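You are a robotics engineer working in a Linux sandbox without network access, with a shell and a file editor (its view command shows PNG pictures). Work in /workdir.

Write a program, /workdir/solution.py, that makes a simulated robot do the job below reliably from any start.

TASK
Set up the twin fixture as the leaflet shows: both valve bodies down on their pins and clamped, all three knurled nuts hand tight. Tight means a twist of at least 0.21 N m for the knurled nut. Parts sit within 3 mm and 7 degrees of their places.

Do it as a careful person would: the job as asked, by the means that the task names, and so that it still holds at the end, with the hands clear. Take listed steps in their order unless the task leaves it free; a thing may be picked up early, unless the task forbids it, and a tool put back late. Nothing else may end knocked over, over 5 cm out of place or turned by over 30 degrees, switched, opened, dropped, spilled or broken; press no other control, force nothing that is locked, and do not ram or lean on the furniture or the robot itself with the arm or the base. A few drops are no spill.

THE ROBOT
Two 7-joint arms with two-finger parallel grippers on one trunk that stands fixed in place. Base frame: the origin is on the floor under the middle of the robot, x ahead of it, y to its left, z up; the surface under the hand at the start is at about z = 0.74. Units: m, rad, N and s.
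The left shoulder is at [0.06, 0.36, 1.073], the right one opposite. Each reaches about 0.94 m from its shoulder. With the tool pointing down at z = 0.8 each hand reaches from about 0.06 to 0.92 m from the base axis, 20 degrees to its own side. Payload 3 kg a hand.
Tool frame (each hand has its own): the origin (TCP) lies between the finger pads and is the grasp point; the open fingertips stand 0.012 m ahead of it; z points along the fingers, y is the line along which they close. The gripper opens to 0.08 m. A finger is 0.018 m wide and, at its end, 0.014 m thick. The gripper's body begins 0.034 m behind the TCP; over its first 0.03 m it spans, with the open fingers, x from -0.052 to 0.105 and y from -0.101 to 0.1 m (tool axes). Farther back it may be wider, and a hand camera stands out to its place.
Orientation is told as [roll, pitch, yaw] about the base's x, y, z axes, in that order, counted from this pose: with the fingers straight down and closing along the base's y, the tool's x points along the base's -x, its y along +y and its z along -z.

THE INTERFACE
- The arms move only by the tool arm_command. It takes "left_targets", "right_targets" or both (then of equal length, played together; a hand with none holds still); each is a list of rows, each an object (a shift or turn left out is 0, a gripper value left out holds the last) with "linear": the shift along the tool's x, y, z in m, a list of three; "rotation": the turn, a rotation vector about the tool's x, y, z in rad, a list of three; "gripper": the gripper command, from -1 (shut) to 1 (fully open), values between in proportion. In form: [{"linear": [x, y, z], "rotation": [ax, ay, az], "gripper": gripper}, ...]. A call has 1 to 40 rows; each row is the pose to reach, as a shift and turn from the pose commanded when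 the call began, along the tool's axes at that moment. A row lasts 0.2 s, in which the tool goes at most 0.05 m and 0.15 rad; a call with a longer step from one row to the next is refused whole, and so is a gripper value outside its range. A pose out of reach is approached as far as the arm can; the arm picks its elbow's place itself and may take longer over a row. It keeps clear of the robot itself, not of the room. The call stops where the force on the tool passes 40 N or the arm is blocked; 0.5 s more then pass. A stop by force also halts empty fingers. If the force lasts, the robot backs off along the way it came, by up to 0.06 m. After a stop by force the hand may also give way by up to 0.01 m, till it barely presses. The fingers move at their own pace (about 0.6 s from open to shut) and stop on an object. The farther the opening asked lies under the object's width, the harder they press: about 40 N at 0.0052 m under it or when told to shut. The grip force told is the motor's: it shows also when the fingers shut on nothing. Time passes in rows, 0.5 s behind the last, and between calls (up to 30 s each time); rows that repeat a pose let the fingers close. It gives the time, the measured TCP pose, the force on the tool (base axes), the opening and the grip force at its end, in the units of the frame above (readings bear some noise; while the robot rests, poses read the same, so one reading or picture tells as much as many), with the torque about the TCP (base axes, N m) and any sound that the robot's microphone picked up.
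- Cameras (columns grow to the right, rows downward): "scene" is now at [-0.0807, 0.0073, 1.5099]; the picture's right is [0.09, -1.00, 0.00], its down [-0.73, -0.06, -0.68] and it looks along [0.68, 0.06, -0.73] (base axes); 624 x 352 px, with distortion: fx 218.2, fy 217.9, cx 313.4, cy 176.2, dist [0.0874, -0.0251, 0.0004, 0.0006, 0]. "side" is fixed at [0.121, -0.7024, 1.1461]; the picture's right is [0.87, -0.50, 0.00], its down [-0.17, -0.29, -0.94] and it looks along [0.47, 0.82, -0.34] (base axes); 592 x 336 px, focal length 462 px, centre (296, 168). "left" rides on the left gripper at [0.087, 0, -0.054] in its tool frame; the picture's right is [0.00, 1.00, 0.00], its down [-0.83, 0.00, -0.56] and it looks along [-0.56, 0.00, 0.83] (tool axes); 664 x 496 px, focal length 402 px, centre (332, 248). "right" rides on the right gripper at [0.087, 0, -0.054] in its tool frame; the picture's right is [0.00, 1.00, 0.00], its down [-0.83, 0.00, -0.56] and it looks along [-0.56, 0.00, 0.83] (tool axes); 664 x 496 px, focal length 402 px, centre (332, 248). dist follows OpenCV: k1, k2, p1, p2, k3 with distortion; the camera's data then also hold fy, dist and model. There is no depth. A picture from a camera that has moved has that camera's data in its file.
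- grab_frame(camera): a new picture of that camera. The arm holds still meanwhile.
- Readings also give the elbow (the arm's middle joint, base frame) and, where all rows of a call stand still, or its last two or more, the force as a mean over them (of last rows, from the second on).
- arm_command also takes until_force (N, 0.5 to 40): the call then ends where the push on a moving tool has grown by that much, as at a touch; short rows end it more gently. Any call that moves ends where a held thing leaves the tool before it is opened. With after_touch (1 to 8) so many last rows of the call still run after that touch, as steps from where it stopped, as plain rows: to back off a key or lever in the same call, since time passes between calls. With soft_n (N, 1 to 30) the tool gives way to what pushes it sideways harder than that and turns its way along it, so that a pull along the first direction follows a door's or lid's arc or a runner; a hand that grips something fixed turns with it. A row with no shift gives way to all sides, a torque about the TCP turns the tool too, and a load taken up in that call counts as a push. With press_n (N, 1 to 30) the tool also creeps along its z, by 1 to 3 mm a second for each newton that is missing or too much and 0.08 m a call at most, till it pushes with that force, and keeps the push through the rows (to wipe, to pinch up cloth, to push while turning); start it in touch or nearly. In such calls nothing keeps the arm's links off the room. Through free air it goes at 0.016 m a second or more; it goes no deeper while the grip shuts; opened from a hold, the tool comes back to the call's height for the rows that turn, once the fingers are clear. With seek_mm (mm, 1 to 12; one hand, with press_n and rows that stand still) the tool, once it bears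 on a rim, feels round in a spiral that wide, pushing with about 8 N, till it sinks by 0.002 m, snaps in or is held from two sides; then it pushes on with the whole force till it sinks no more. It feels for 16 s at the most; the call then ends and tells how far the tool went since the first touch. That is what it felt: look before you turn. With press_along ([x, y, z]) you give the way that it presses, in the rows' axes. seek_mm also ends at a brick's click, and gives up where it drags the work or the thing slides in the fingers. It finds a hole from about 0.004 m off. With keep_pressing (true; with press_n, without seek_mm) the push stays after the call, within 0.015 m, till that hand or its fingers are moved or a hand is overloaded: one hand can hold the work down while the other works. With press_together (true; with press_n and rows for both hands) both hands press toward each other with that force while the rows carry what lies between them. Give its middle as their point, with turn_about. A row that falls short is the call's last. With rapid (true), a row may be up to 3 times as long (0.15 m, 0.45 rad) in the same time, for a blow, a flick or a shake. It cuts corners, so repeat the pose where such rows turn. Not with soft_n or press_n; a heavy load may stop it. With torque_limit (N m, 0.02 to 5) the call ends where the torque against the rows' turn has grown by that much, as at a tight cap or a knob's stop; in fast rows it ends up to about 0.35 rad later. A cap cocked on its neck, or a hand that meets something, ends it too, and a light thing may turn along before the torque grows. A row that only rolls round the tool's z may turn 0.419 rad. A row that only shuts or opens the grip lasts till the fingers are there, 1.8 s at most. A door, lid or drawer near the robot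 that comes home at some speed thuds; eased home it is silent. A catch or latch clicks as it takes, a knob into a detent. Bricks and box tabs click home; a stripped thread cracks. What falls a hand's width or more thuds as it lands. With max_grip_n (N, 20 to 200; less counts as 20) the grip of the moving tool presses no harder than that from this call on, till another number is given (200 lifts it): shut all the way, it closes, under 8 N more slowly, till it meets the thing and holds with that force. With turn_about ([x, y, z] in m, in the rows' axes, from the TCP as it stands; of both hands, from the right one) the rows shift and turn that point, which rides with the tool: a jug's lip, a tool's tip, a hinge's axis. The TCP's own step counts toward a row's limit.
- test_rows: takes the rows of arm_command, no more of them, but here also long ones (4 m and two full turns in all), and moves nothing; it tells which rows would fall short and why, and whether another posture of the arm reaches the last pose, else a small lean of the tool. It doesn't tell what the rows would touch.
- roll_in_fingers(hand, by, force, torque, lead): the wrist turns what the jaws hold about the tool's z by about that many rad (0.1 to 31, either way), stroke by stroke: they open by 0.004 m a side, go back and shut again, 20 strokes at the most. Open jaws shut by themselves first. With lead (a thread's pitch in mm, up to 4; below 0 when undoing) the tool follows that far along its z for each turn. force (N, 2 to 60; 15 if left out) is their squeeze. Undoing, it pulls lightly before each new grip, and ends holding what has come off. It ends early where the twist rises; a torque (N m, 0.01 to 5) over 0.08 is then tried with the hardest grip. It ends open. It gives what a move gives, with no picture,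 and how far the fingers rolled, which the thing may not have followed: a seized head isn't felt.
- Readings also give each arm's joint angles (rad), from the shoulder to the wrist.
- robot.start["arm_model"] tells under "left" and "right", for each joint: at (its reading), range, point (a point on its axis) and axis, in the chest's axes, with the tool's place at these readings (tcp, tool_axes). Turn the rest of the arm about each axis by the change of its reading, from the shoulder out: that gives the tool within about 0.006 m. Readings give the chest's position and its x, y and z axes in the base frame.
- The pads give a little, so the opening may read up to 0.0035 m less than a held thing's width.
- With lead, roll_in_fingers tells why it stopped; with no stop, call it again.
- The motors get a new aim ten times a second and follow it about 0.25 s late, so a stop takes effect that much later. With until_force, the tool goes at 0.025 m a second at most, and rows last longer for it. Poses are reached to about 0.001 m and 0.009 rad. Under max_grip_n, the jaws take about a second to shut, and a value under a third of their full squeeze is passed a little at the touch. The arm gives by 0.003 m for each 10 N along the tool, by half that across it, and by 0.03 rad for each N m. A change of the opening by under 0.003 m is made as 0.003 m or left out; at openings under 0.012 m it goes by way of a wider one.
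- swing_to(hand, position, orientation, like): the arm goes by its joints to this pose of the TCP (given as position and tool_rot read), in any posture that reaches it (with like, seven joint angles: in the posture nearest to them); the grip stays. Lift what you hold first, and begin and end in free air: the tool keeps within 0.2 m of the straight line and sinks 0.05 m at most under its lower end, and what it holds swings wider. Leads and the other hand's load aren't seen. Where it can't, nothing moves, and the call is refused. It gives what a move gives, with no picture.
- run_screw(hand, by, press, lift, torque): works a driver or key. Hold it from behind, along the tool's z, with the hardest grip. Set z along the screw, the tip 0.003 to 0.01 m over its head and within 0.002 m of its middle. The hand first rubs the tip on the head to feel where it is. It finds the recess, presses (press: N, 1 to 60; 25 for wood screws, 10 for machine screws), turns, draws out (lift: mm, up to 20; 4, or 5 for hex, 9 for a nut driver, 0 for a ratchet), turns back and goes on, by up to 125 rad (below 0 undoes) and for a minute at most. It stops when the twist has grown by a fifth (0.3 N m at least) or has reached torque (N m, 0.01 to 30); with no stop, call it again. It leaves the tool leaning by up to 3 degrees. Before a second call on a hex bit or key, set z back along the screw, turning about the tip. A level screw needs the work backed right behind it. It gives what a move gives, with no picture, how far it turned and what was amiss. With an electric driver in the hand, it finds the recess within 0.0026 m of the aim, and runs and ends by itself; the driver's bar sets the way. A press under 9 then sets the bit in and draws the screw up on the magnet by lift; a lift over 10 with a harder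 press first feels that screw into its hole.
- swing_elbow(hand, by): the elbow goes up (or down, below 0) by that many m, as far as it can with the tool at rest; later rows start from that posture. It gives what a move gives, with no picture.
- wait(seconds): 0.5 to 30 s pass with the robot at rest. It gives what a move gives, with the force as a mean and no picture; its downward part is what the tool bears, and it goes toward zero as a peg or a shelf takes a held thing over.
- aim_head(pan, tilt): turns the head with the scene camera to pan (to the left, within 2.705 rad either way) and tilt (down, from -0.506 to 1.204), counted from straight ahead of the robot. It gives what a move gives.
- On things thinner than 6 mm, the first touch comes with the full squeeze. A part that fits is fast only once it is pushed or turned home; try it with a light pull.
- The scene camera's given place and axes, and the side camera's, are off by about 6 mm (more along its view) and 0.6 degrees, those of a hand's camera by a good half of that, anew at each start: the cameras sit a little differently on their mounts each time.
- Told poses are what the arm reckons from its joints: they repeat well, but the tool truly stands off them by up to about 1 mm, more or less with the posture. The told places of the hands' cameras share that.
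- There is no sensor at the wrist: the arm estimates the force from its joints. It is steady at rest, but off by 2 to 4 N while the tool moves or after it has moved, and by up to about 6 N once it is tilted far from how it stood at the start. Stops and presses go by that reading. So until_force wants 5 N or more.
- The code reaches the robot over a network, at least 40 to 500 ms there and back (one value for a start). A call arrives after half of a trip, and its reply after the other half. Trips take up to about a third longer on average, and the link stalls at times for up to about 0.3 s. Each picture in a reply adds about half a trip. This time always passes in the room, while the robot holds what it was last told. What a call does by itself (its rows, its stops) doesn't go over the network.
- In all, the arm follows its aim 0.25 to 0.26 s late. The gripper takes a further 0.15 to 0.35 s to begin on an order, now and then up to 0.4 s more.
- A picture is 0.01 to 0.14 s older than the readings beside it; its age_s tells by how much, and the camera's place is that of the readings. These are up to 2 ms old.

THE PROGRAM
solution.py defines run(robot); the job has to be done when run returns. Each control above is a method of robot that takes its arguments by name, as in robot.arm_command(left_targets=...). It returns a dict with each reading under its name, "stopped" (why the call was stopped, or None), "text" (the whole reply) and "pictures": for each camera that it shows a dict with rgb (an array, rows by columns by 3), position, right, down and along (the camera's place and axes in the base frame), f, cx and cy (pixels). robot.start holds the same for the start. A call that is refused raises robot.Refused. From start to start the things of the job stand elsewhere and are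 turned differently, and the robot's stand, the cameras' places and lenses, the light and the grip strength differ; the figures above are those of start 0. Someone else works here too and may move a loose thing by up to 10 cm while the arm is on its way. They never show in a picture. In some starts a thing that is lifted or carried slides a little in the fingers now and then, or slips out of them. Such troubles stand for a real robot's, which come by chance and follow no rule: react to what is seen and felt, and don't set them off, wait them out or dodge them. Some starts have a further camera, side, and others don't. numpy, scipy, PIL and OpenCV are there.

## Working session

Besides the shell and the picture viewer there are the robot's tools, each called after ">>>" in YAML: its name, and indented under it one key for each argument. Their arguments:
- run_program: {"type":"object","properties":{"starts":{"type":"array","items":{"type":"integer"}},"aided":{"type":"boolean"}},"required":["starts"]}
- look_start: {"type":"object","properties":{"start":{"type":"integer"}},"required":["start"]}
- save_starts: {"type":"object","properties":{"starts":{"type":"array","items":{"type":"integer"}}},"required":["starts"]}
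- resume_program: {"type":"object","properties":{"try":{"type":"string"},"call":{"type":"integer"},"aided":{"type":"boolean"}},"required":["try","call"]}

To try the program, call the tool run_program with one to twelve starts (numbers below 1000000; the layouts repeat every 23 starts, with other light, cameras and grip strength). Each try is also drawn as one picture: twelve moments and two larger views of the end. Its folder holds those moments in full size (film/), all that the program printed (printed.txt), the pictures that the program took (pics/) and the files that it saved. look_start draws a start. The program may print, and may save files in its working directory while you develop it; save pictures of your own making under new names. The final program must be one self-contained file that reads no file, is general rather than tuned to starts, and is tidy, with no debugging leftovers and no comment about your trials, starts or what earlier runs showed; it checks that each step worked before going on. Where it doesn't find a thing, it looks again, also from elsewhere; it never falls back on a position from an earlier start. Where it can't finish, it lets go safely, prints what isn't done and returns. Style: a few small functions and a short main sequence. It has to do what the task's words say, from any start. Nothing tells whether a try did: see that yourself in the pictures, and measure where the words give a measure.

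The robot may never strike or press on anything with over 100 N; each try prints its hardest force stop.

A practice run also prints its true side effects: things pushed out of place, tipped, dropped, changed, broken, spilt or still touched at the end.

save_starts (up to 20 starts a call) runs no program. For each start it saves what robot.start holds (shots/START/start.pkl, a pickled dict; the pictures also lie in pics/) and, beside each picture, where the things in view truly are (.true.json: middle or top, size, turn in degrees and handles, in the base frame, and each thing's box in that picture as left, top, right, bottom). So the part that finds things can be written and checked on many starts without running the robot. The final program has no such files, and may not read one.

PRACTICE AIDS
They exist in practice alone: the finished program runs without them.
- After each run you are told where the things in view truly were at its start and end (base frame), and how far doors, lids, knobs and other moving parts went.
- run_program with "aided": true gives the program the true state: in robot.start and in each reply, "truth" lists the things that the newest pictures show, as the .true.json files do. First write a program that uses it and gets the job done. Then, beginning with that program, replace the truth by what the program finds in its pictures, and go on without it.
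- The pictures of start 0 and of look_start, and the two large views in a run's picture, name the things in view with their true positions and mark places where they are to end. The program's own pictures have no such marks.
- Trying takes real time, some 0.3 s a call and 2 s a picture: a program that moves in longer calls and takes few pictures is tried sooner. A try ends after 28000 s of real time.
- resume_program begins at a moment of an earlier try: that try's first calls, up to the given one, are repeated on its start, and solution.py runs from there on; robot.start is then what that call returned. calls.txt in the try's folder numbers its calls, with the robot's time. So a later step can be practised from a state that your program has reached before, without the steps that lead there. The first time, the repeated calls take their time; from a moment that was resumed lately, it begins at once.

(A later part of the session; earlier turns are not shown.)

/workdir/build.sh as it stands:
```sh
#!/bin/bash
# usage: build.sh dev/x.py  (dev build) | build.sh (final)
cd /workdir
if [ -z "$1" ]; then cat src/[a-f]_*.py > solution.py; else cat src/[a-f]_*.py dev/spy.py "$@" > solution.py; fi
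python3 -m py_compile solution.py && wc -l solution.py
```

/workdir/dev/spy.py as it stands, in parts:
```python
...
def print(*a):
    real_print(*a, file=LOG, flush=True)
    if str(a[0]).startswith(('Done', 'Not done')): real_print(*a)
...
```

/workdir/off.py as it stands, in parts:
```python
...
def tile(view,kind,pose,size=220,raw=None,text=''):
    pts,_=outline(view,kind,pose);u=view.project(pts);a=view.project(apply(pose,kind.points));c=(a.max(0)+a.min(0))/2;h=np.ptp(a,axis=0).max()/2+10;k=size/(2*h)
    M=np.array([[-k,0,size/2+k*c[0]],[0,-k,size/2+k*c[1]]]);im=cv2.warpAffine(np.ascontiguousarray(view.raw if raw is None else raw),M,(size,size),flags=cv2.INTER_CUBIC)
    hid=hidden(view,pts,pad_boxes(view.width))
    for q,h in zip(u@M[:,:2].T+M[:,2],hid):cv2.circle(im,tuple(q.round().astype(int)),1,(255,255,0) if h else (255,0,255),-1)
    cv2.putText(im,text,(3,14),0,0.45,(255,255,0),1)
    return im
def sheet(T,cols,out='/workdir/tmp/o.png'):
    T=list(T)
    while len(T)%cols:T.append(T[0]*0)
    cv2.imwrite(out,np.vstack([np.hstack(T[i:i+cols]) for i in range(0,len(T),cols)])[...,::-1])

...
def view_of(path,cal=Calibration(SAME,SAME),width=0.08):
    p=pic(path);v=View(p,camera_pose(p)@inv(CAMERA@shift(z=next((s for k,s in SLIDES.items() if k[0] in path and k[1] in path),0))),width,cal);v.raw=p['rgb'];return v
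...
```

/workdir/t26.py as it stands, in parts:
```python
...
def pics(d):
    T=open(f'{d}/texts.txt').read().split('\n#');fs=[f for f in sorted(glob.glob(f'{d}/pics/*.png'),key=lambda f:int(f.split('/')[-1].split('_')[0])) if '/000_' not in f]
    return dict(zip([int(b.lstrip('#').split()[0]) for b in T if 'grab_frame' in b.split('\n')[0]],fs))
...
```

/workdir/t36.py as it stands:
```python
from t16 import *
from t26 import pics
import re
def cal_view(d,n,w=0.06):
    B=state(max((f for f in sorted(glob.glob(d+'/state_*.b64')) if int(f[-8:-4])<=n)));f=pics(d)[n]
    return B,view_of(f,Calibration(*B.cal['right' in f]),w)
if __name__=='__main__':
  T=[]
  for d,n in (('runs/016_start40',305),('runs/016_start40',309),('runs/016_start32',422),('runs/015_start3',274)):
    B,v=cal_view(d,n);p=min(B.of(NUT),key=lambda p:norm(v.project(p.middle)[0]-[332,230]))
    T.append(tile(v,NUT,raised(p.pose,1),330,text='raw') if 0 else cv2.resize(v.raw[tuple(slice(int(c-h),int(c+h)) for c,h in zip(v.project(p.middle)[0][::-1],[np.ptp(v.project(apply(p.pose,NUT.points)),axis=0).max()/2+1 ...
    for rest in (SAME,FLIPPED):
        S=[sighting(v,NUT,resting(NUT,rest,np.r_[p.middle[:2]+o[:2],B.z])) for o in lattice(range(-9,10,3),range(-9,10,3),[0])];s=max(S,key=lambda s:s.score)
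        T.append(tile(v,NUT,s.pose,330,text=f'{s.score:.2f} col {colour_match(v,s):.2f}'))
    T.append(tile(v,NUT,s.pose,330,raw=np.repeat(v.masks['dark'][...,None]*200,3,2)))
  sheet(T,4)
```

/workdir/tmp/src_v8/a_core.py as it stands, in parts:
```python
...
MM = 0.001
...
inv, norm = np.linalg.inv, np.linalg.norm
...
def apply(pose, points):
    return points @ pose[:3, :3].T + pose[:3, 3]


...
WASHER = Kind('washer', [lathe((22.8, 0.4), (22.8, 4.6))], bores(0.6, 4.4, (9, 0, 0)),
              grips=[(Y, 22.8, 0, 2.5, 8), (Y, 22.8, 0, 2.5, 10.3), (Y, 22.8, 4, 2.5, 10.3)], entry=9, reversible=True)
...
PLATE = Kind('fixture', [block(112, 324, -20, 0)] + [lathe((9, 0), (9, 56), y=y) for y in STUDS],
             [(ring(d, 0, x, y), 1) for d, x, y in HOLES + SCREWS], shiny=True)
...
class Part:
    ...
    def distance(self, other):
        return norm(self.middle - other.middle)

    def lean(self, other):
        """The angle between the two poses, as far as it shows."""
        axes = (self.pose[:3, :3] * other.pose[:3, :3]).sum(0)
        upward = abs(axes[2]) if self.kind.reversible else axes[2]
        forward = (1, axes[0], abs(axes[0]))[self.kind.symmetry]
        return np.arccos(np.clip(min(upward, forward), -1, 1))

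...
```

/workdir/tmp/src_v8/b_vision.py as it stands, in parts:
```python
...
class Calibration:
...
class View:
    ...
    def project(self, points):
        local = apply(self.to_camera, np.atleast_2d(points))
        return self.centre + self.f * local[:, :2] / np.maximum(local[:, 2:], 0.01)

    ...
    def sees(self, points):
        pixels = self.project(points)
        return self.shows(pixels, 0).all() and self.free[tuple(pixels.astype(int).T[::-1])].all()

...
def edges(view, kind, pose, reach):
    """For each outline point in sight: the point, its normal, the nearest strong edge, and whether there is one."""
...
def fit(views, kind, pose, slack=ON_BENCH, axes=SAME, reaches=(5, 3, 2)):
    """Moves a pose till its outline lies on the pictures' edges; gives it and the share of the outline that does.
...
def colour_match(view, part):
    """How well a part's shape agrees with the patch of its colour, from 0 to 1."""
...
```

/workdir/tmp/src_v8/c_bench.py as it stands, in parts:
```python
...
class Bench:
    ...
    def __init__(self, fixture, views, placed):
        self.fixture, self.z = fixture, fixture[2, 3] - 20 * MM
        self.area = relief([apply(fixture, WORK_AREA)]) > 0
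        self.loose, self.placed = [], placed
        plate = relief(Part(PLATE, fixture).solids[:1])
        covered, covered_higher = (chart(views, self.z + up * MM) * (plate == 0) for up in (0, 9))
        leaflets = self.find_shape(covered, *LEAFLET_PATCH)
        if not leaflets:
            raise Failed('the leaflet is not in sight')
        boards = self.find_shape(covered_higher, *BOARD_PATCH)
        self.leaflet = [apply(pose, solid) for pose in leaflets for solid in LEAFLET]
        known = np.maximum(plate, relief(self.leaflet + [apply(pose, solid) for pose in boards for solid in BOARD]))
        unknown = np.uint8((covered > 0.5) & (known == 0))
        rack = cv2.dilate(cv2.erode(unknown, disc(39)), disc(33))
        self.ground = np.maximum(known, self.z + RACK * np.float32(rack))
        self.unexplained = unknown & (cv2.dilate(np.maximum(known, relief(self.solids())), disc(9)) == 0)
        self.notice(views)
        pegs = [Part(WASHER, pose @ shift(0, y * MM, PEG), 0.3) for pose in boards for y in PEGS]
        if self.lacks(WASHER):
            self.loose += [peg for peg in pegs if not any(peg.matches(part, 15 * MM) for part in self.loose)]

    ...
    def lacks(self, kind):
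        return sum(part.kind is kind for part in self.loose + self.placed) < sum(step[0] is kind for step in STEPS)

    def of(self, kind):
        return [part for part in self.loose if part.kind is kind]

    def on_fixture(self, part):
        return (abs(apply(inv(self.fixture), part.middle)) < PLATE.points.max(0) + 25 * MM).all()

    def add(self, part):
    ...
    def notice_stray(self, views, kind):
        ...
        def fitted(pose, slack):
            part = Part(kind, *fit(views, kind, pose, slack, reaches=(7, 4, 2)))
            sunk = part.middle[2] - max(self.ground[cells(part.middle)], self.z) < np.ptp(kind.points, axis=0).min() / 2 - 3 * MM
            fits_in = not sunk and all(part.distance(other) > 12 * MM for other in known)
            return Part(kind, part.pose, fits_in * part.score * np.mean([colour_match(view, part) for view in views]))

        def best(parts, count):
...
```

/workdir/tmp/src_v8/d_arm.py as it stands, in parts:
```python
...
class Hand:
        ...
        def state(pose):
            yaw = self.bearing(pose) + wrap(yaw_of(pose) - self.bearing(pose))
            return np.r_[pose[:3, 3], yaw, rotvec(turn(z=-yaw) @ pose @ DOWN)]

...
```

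View /workdir/tmp/o.png

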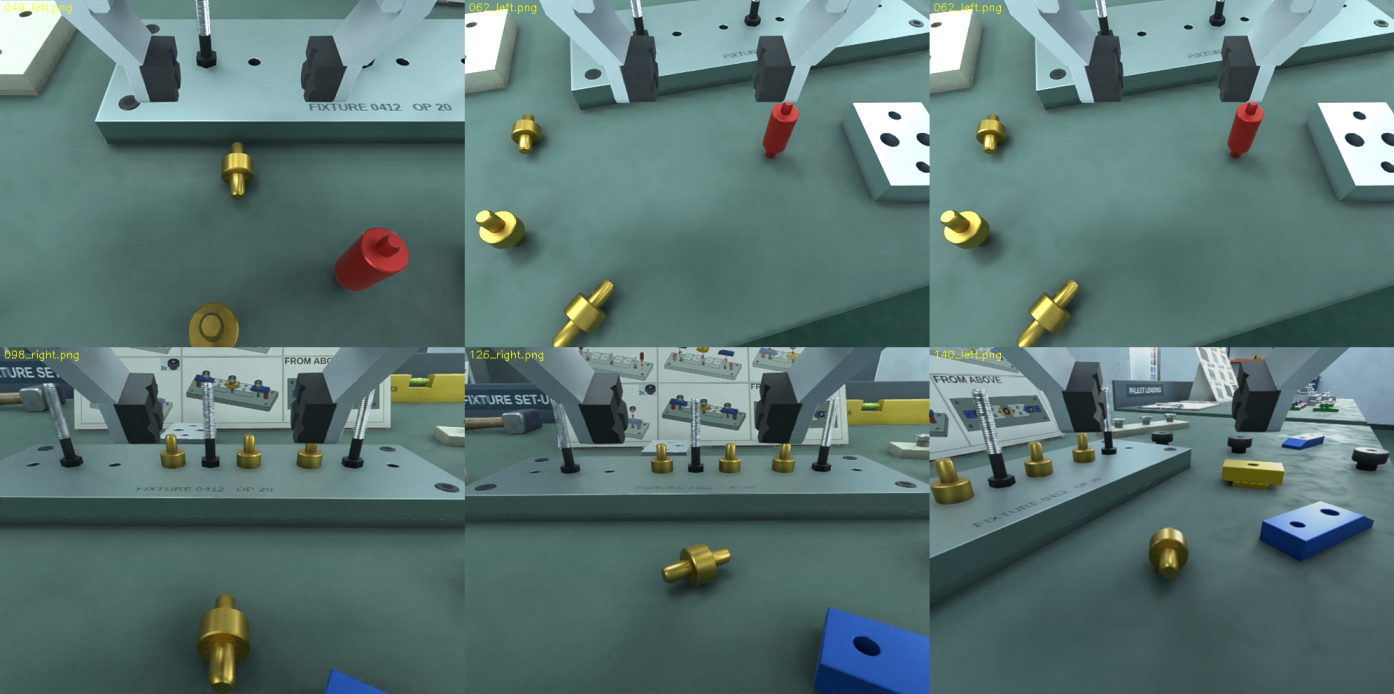

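```bash
cd /workdir && cat t33.py | head -30; cat > t62.py <<'EOF'
from t42 import *
d='runs/022_start112'
for f in sorted(glob.glob(d+'/state_*.b64'))[:1]+sorted(glob.glob(d+'/state_*.b64'))[10:14]:
    B=state(f);print(f,[((p.middle*1e3).round(),round(float(p.score),2)) for p in B.of(WASHER)])
EOF
python3 t62.py; python3 - <<'EOF'
import sys;sys.argv=['x']
import os;os.chdir('/workdir');sys.path.insert(0,'.')
from t26 import *
P=pics('runs/022_start112');print([(k,v[-14:]) for k,v in P.items()][:17])
EOF
```

```text
# rebuild the bench from the survey pictures of runs and compare with truth
from t16 import *
from t26 import pics
from multiprocessing import Pool
def survey(d):
    f=sorted(glob.glob(d+'/state_*.b64'))[0];B0=state(f);n=int(f[-8:-4]);P=pics(d)
    ks=[k for k in sorted(P) if k<=n][-16:]
    V=[view_of(P[k],Calibration(*B0.cal['right' in P[k]])) for k in ks]
    return V,B0
def one(d):
    V,B0=survey(d);t0=time.time();B=Bench(B0.fixture,V,[]);s=int(d.split('start')[1]);T=truth(s);o=f'{d[5:]} {time.time()-t0:.0f}s {[len(B.of(k)) for k in KINDS]}'
    for p in B.loose:
        t=min(T,key=lambda t:norm(np.array(t['centre'])-p.middle));e=(np.array(t['centre'])-p.middle)*1e3
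        if 3.5<norm(e)<20 or abs(e[2])>2.5 and norm(e)<20 or p.score<0.5:o+=f'\n    {p.kind.name[:6]} sc {p.score:.2f} z {p.middle[2]*1e3:.0f} err {e.round(1)} {t["name"]}'
    m=np.maximum(B.ground,relief(B.solids()));im=cv2.applyColorMap(np.clip(np.sqrt(np.clip(m-B.z,0,1))*900,0,255).astype(np.uint8),cv2.COLORMAP_JET)
    im[abs(B.ground-B.z-RACK)<1e-4]=255
    im=im[::-1,::-1][60:460,120:820].copy();cv2.putText(im,d[5:],(5,390),0,1,(255,255,255),2)
    return o,cv2.resize(im,(490,280),interpolation=cv2.INTER_AREA)[...,::-1]
if __name__=='__main__':
    R=Pool(2).map(one,sys.argv[1:]);print('\n'.join(r[0] for r in R));sheet([r[1] for r in R],3)
runs/022_start112/state_0035.b64 [(array([ 786., -361.,  763.]), 0.71), (array([ 802., -303.,  763.]), 0.36), (array([992., 611., 742.]), 0.29)]
runs/022_start112/state_0158.b64 [(array([ 786., -361.,  763.]), 0.71), (array([ 802., -303.,  763.]), 0.36), (array([992., 611., 742.]), 0.29)]
runs/022_start112/state_0171.b64 [(array([ 786., -361.,  763.]), 0.71), (array([ 802., -303.,  763.]), 0.36), (array([992., 611., 742.]), 0.29)]
runs/022_start112/state_0184.b64 [(array([ 802., -303.,  763.]), 0.36), (array([992., 611., 742.]), 0.29)]
runs/022_start112/state_0196.b64 [(array([992., 611., 742.]), 0.29)]
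[(3, 's/004_left.png'), (5, 's/006_left.png'), (7, 's/008_left.png'), (9, 's/011_left.png'), (12, '/015_right.png'), (14, '/017_right.png'), (16, '/020_right.png'), (18, '/022_right.png'), (20, '/025_right.png'), (22, '/027_right.png'), (24, '/030_right.png'), (26, '/032_right.png'), (29, 's/036_left.png'), (31, 's/039_left.png'), (33, 's/041_left.png'), (35, 's/044_left.png'), (38, 's/048_left.png')]
```

```bash
cd /workdir && cat > t62.py <<'EOF'
from t42 import *
d='runs/022_start112';P=pics(d);B=state(d+'/state_0209.b64');T=[]
p=B.of(WASHER)[0]
for k in (205,207,209,212):
    v=view_of(P[k],Calibration(*B.cal['right' in P[k]]));T.append(tile(v,WASHER,p.pose,300,text=str(k)))
    print(k,fit([v],WASHER,p.pose,(0,)*6,reaches=(2,))[1],len(edges(v,WASHER,p.pose,2)[0]),v.project(p.middle))
for k in (205,207,209,212):T.append(cv2.resize(cv2.imread(P[k])[...,::-1],(300,300)))
sheet(T,4)
EOF
python3 t62.py
```

```text
205 0.0 0 [[ 59.51 -53.26]]
207 0.9230769230769231 13 [[ -2.14 291.85]]
209 0.0 0 [[122.81 502.56]]
212 0.08163265306122448 98 [[340.79 264.33]]
```

View /workdir/tmp/o.png

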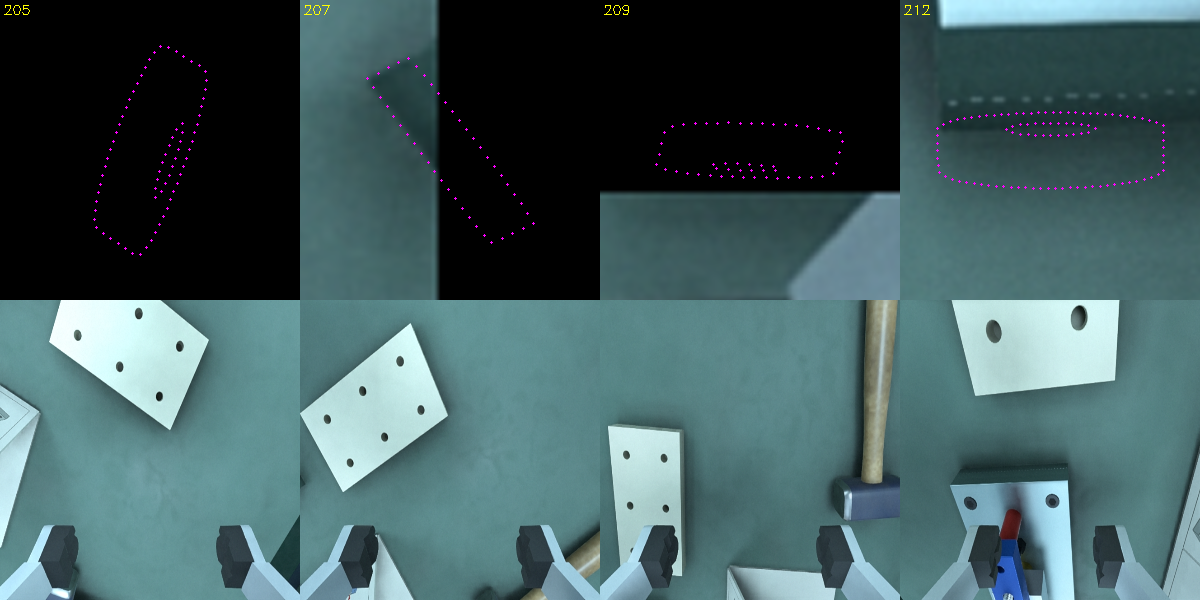

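```bash
cd /workdir && cat t43.py; ls tmp/*.txt tmp/*.out 2>/dev/null | head
```

```text
from t42 import *
from multiprocessing import Pool
def one(c):
    kind,B,V,t=setup(c);t0=time.time();n=len(B.loose)
    if t is None:return None
    B.notice_stray(V,kind);o=f'{c[0][5:8]}_{c[0][14:]}:{c[1]} {kind.name[:6]} tilt {t.get("tilt")}';ok=False
    for p in B.loose[n:]:
        e=(np.array(t['centre'])-p.middle)*1e3;a=np.degrees(np.arccos(np.clip(p.pose[2,2],-1,1)));d=abs(a-t['tilt'])
        if kind.reversible or kind is BODY:d=min(d,abs(180-a-t['tilt']))
        ok=norm(e)<5 and d<20
        o+=f' | {p.score:.2f} '+(f'z{e[2]:.1f} t{a:.0f}' if norm(e)<5 else f'XX{norm(e):.0f}')
    return ok,o+f' {time.time()-t0:.0f}s'+' sees %d'%sum(v.sees(np.array(t['centre'])) for v in V)+f' at {((inv(B.fixture)@shift(*t["centre"]))[:3,3]*1e3).round()}',time.time()-t0
if __name__=='__main__':
    C=cases(sorted(glob.glob('runs/01[789]_*')+glob.glob('runs/02*')))
    if sys.argv[1:]:C=[c for c in C if f'{c[0][5:8]}_{c[0][14:]}:{c[1]}' in sys.argv[1:] or KINDS[c[2]].name.split()[-1] in sys.argv[1:]]
    R_=[r for r in Pool(2).map(one,C,1) if r]
    for r in R_:
        if not r[0] or len(C)<12:print(r[1])
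    print(sum(r[0] for r in R_),'of',len(R_),'mean time',np.mean([r[2] for r in R_]))
tmp/a.txt
tmp/b.txt
tmp/t43.out
```

```bash
cd /workdir && python3 - <<'EOF'
import re
p='src/c_bench.py';s=open(p).read()
old="""            fits_in = not sunk and all(part.distance(other) > 12 * MM for other in known)
            return Part(kind, part.pose, fits_in * part.score * np.mean([colour_match(view, part) for view in views]))
"""
new="""            fits_in = not sunk and all(part.distance(other) > 12 * MM and not other.encloses(part.middle) for other in known)
            shown = min(0.8 * sum(view.sees(apply(part.pose, kind.points)) for view in views), 1)
            return Part(kind, part.pose, fits_in * shown * part.score * np.mean([colour_match(view, part) for view in views]))
"""
assert old in s;s=s.replace(old,new)
old="        if self.lacks(WASHER):\n"
assert old in s;s=s.replace(old,"        if self.lacks(WASHER) or not placed:\n")
old="        return (abs(apply(inv(self.fixture), part.middle)) < PLATE.points.max(0) + 25 * MM).all()\n"
assert old in s
open(p,'w').write(s)
p='src/a_core.py';s=open(p).read()
old="""    def lean(self, other):"""
new="""    def encloses(self, point):
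        local = apply(inv(self.pose), point)
        return ((self.kind.points.min(0) < local) & (local < self.kind.points.max(0))).all()

    def lean(self, other):"""
s=s.replace(old,new);open(p,'w').write(s)
EOF
cat tmp/t43.out | cut -c1-170; (time python3 t43.py > tmp/t43b.out) 2>&1 | tail -3; cat tmp/t43b.out | cut -c1-170
```

```text
017_5:429 washer tilt 90 10s sees 3 at [29.  4. 11.]
018_12:198 bridge tilt 180 | 0.75 z-0.7 t0 18s sees 3 at [-87.  -0. -12.]
018_12:337 washer tilt 90 15s sees 3 at [ 27. -61.  11.]
018_14:466 washer tilt 117 14s sees 3 at [-62. 103.  -9.]
018_22:293 washer tilt 0 | 0.62 XX285 13s sees 3 at [-36. 105.   3.]
115 of 120 mean time 19.121028331915536
real	0m1.256s
user	0m1.251s
sys	0m0.129s
```

```bash
cd /workdir && python3 t43.py washer 2>&1 | tail -8 | cut -c1-200
```

```text
  File "/workdir/t43.py", line 14, in <module>
    C=cases(sorted(glob.glob('runs/01[789]_*')+glob.glob('runs/02*')))
  File "/workdir/t42.py", line 6, in cases
    P=pics(d);TR=dict(eval(l) for l in open(d+'/truths.txt')) if os.path.exists(d+'/truths.txt') else {}
  File "/workdir/t26.py", line 5, in pics
    T=open(f'{d}/texts.txt').read().split('\n#');fs=[f for f in sorted(glob.glob(f'{d}/pics/*.png'),key=lambda f:int(f.split('/')[-1].split('_')[0])) if '/000_' not in f]
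      ~~~~^^^^^^^^^^^^^^^^^^
FileNotFoundError: [Errno 2] No such file or directory: 'runs/020_start111/texts.txt'
```

```bash
cd /workdir && sed -i "s#glob.glob('runs/01\[789\]_\*')+glob.glob('runs/02\*')#glob.glob('runs/01[78]_*')#" t43.py && python3 t43.py > tmp/t43b.out 2>&1; cat tmp/t43b.out | cut -c1-170
```

```text
Still running in the background as job /tmp/bash_jobs.1000/e224e9f6ad17 (pid 10598).
```

```bash
cd /workdir && cat tmp/t43b.out | cut -c1-170; awk 'length>130' src/*.py | wc -l;  awk 'length>120' src/*.py | wc -l
```

```text
017_5:429 washer tilt 90 13s sees 3 at [29.  4. 11.]
018_12:198 bridge tilt 180 | 0.75 z-0.7 t0 14s sees 3 at [-87.  -0. -12.]
018_12:337 washer tilt 90 15s sees 3 at [ 27. -61.  11.]
018_14:466 washer tilt 117 12s sees 3 at [-62. 103.  -9.]
116 of 120 mean time 17.783774795134864
21
51
```

```bash
cd /workdir && rm -rf tmp/src_v9 && cp -r src tmp/src_v9 && ./build.sh dev/full.py
```

```text
1444 solution.py
```

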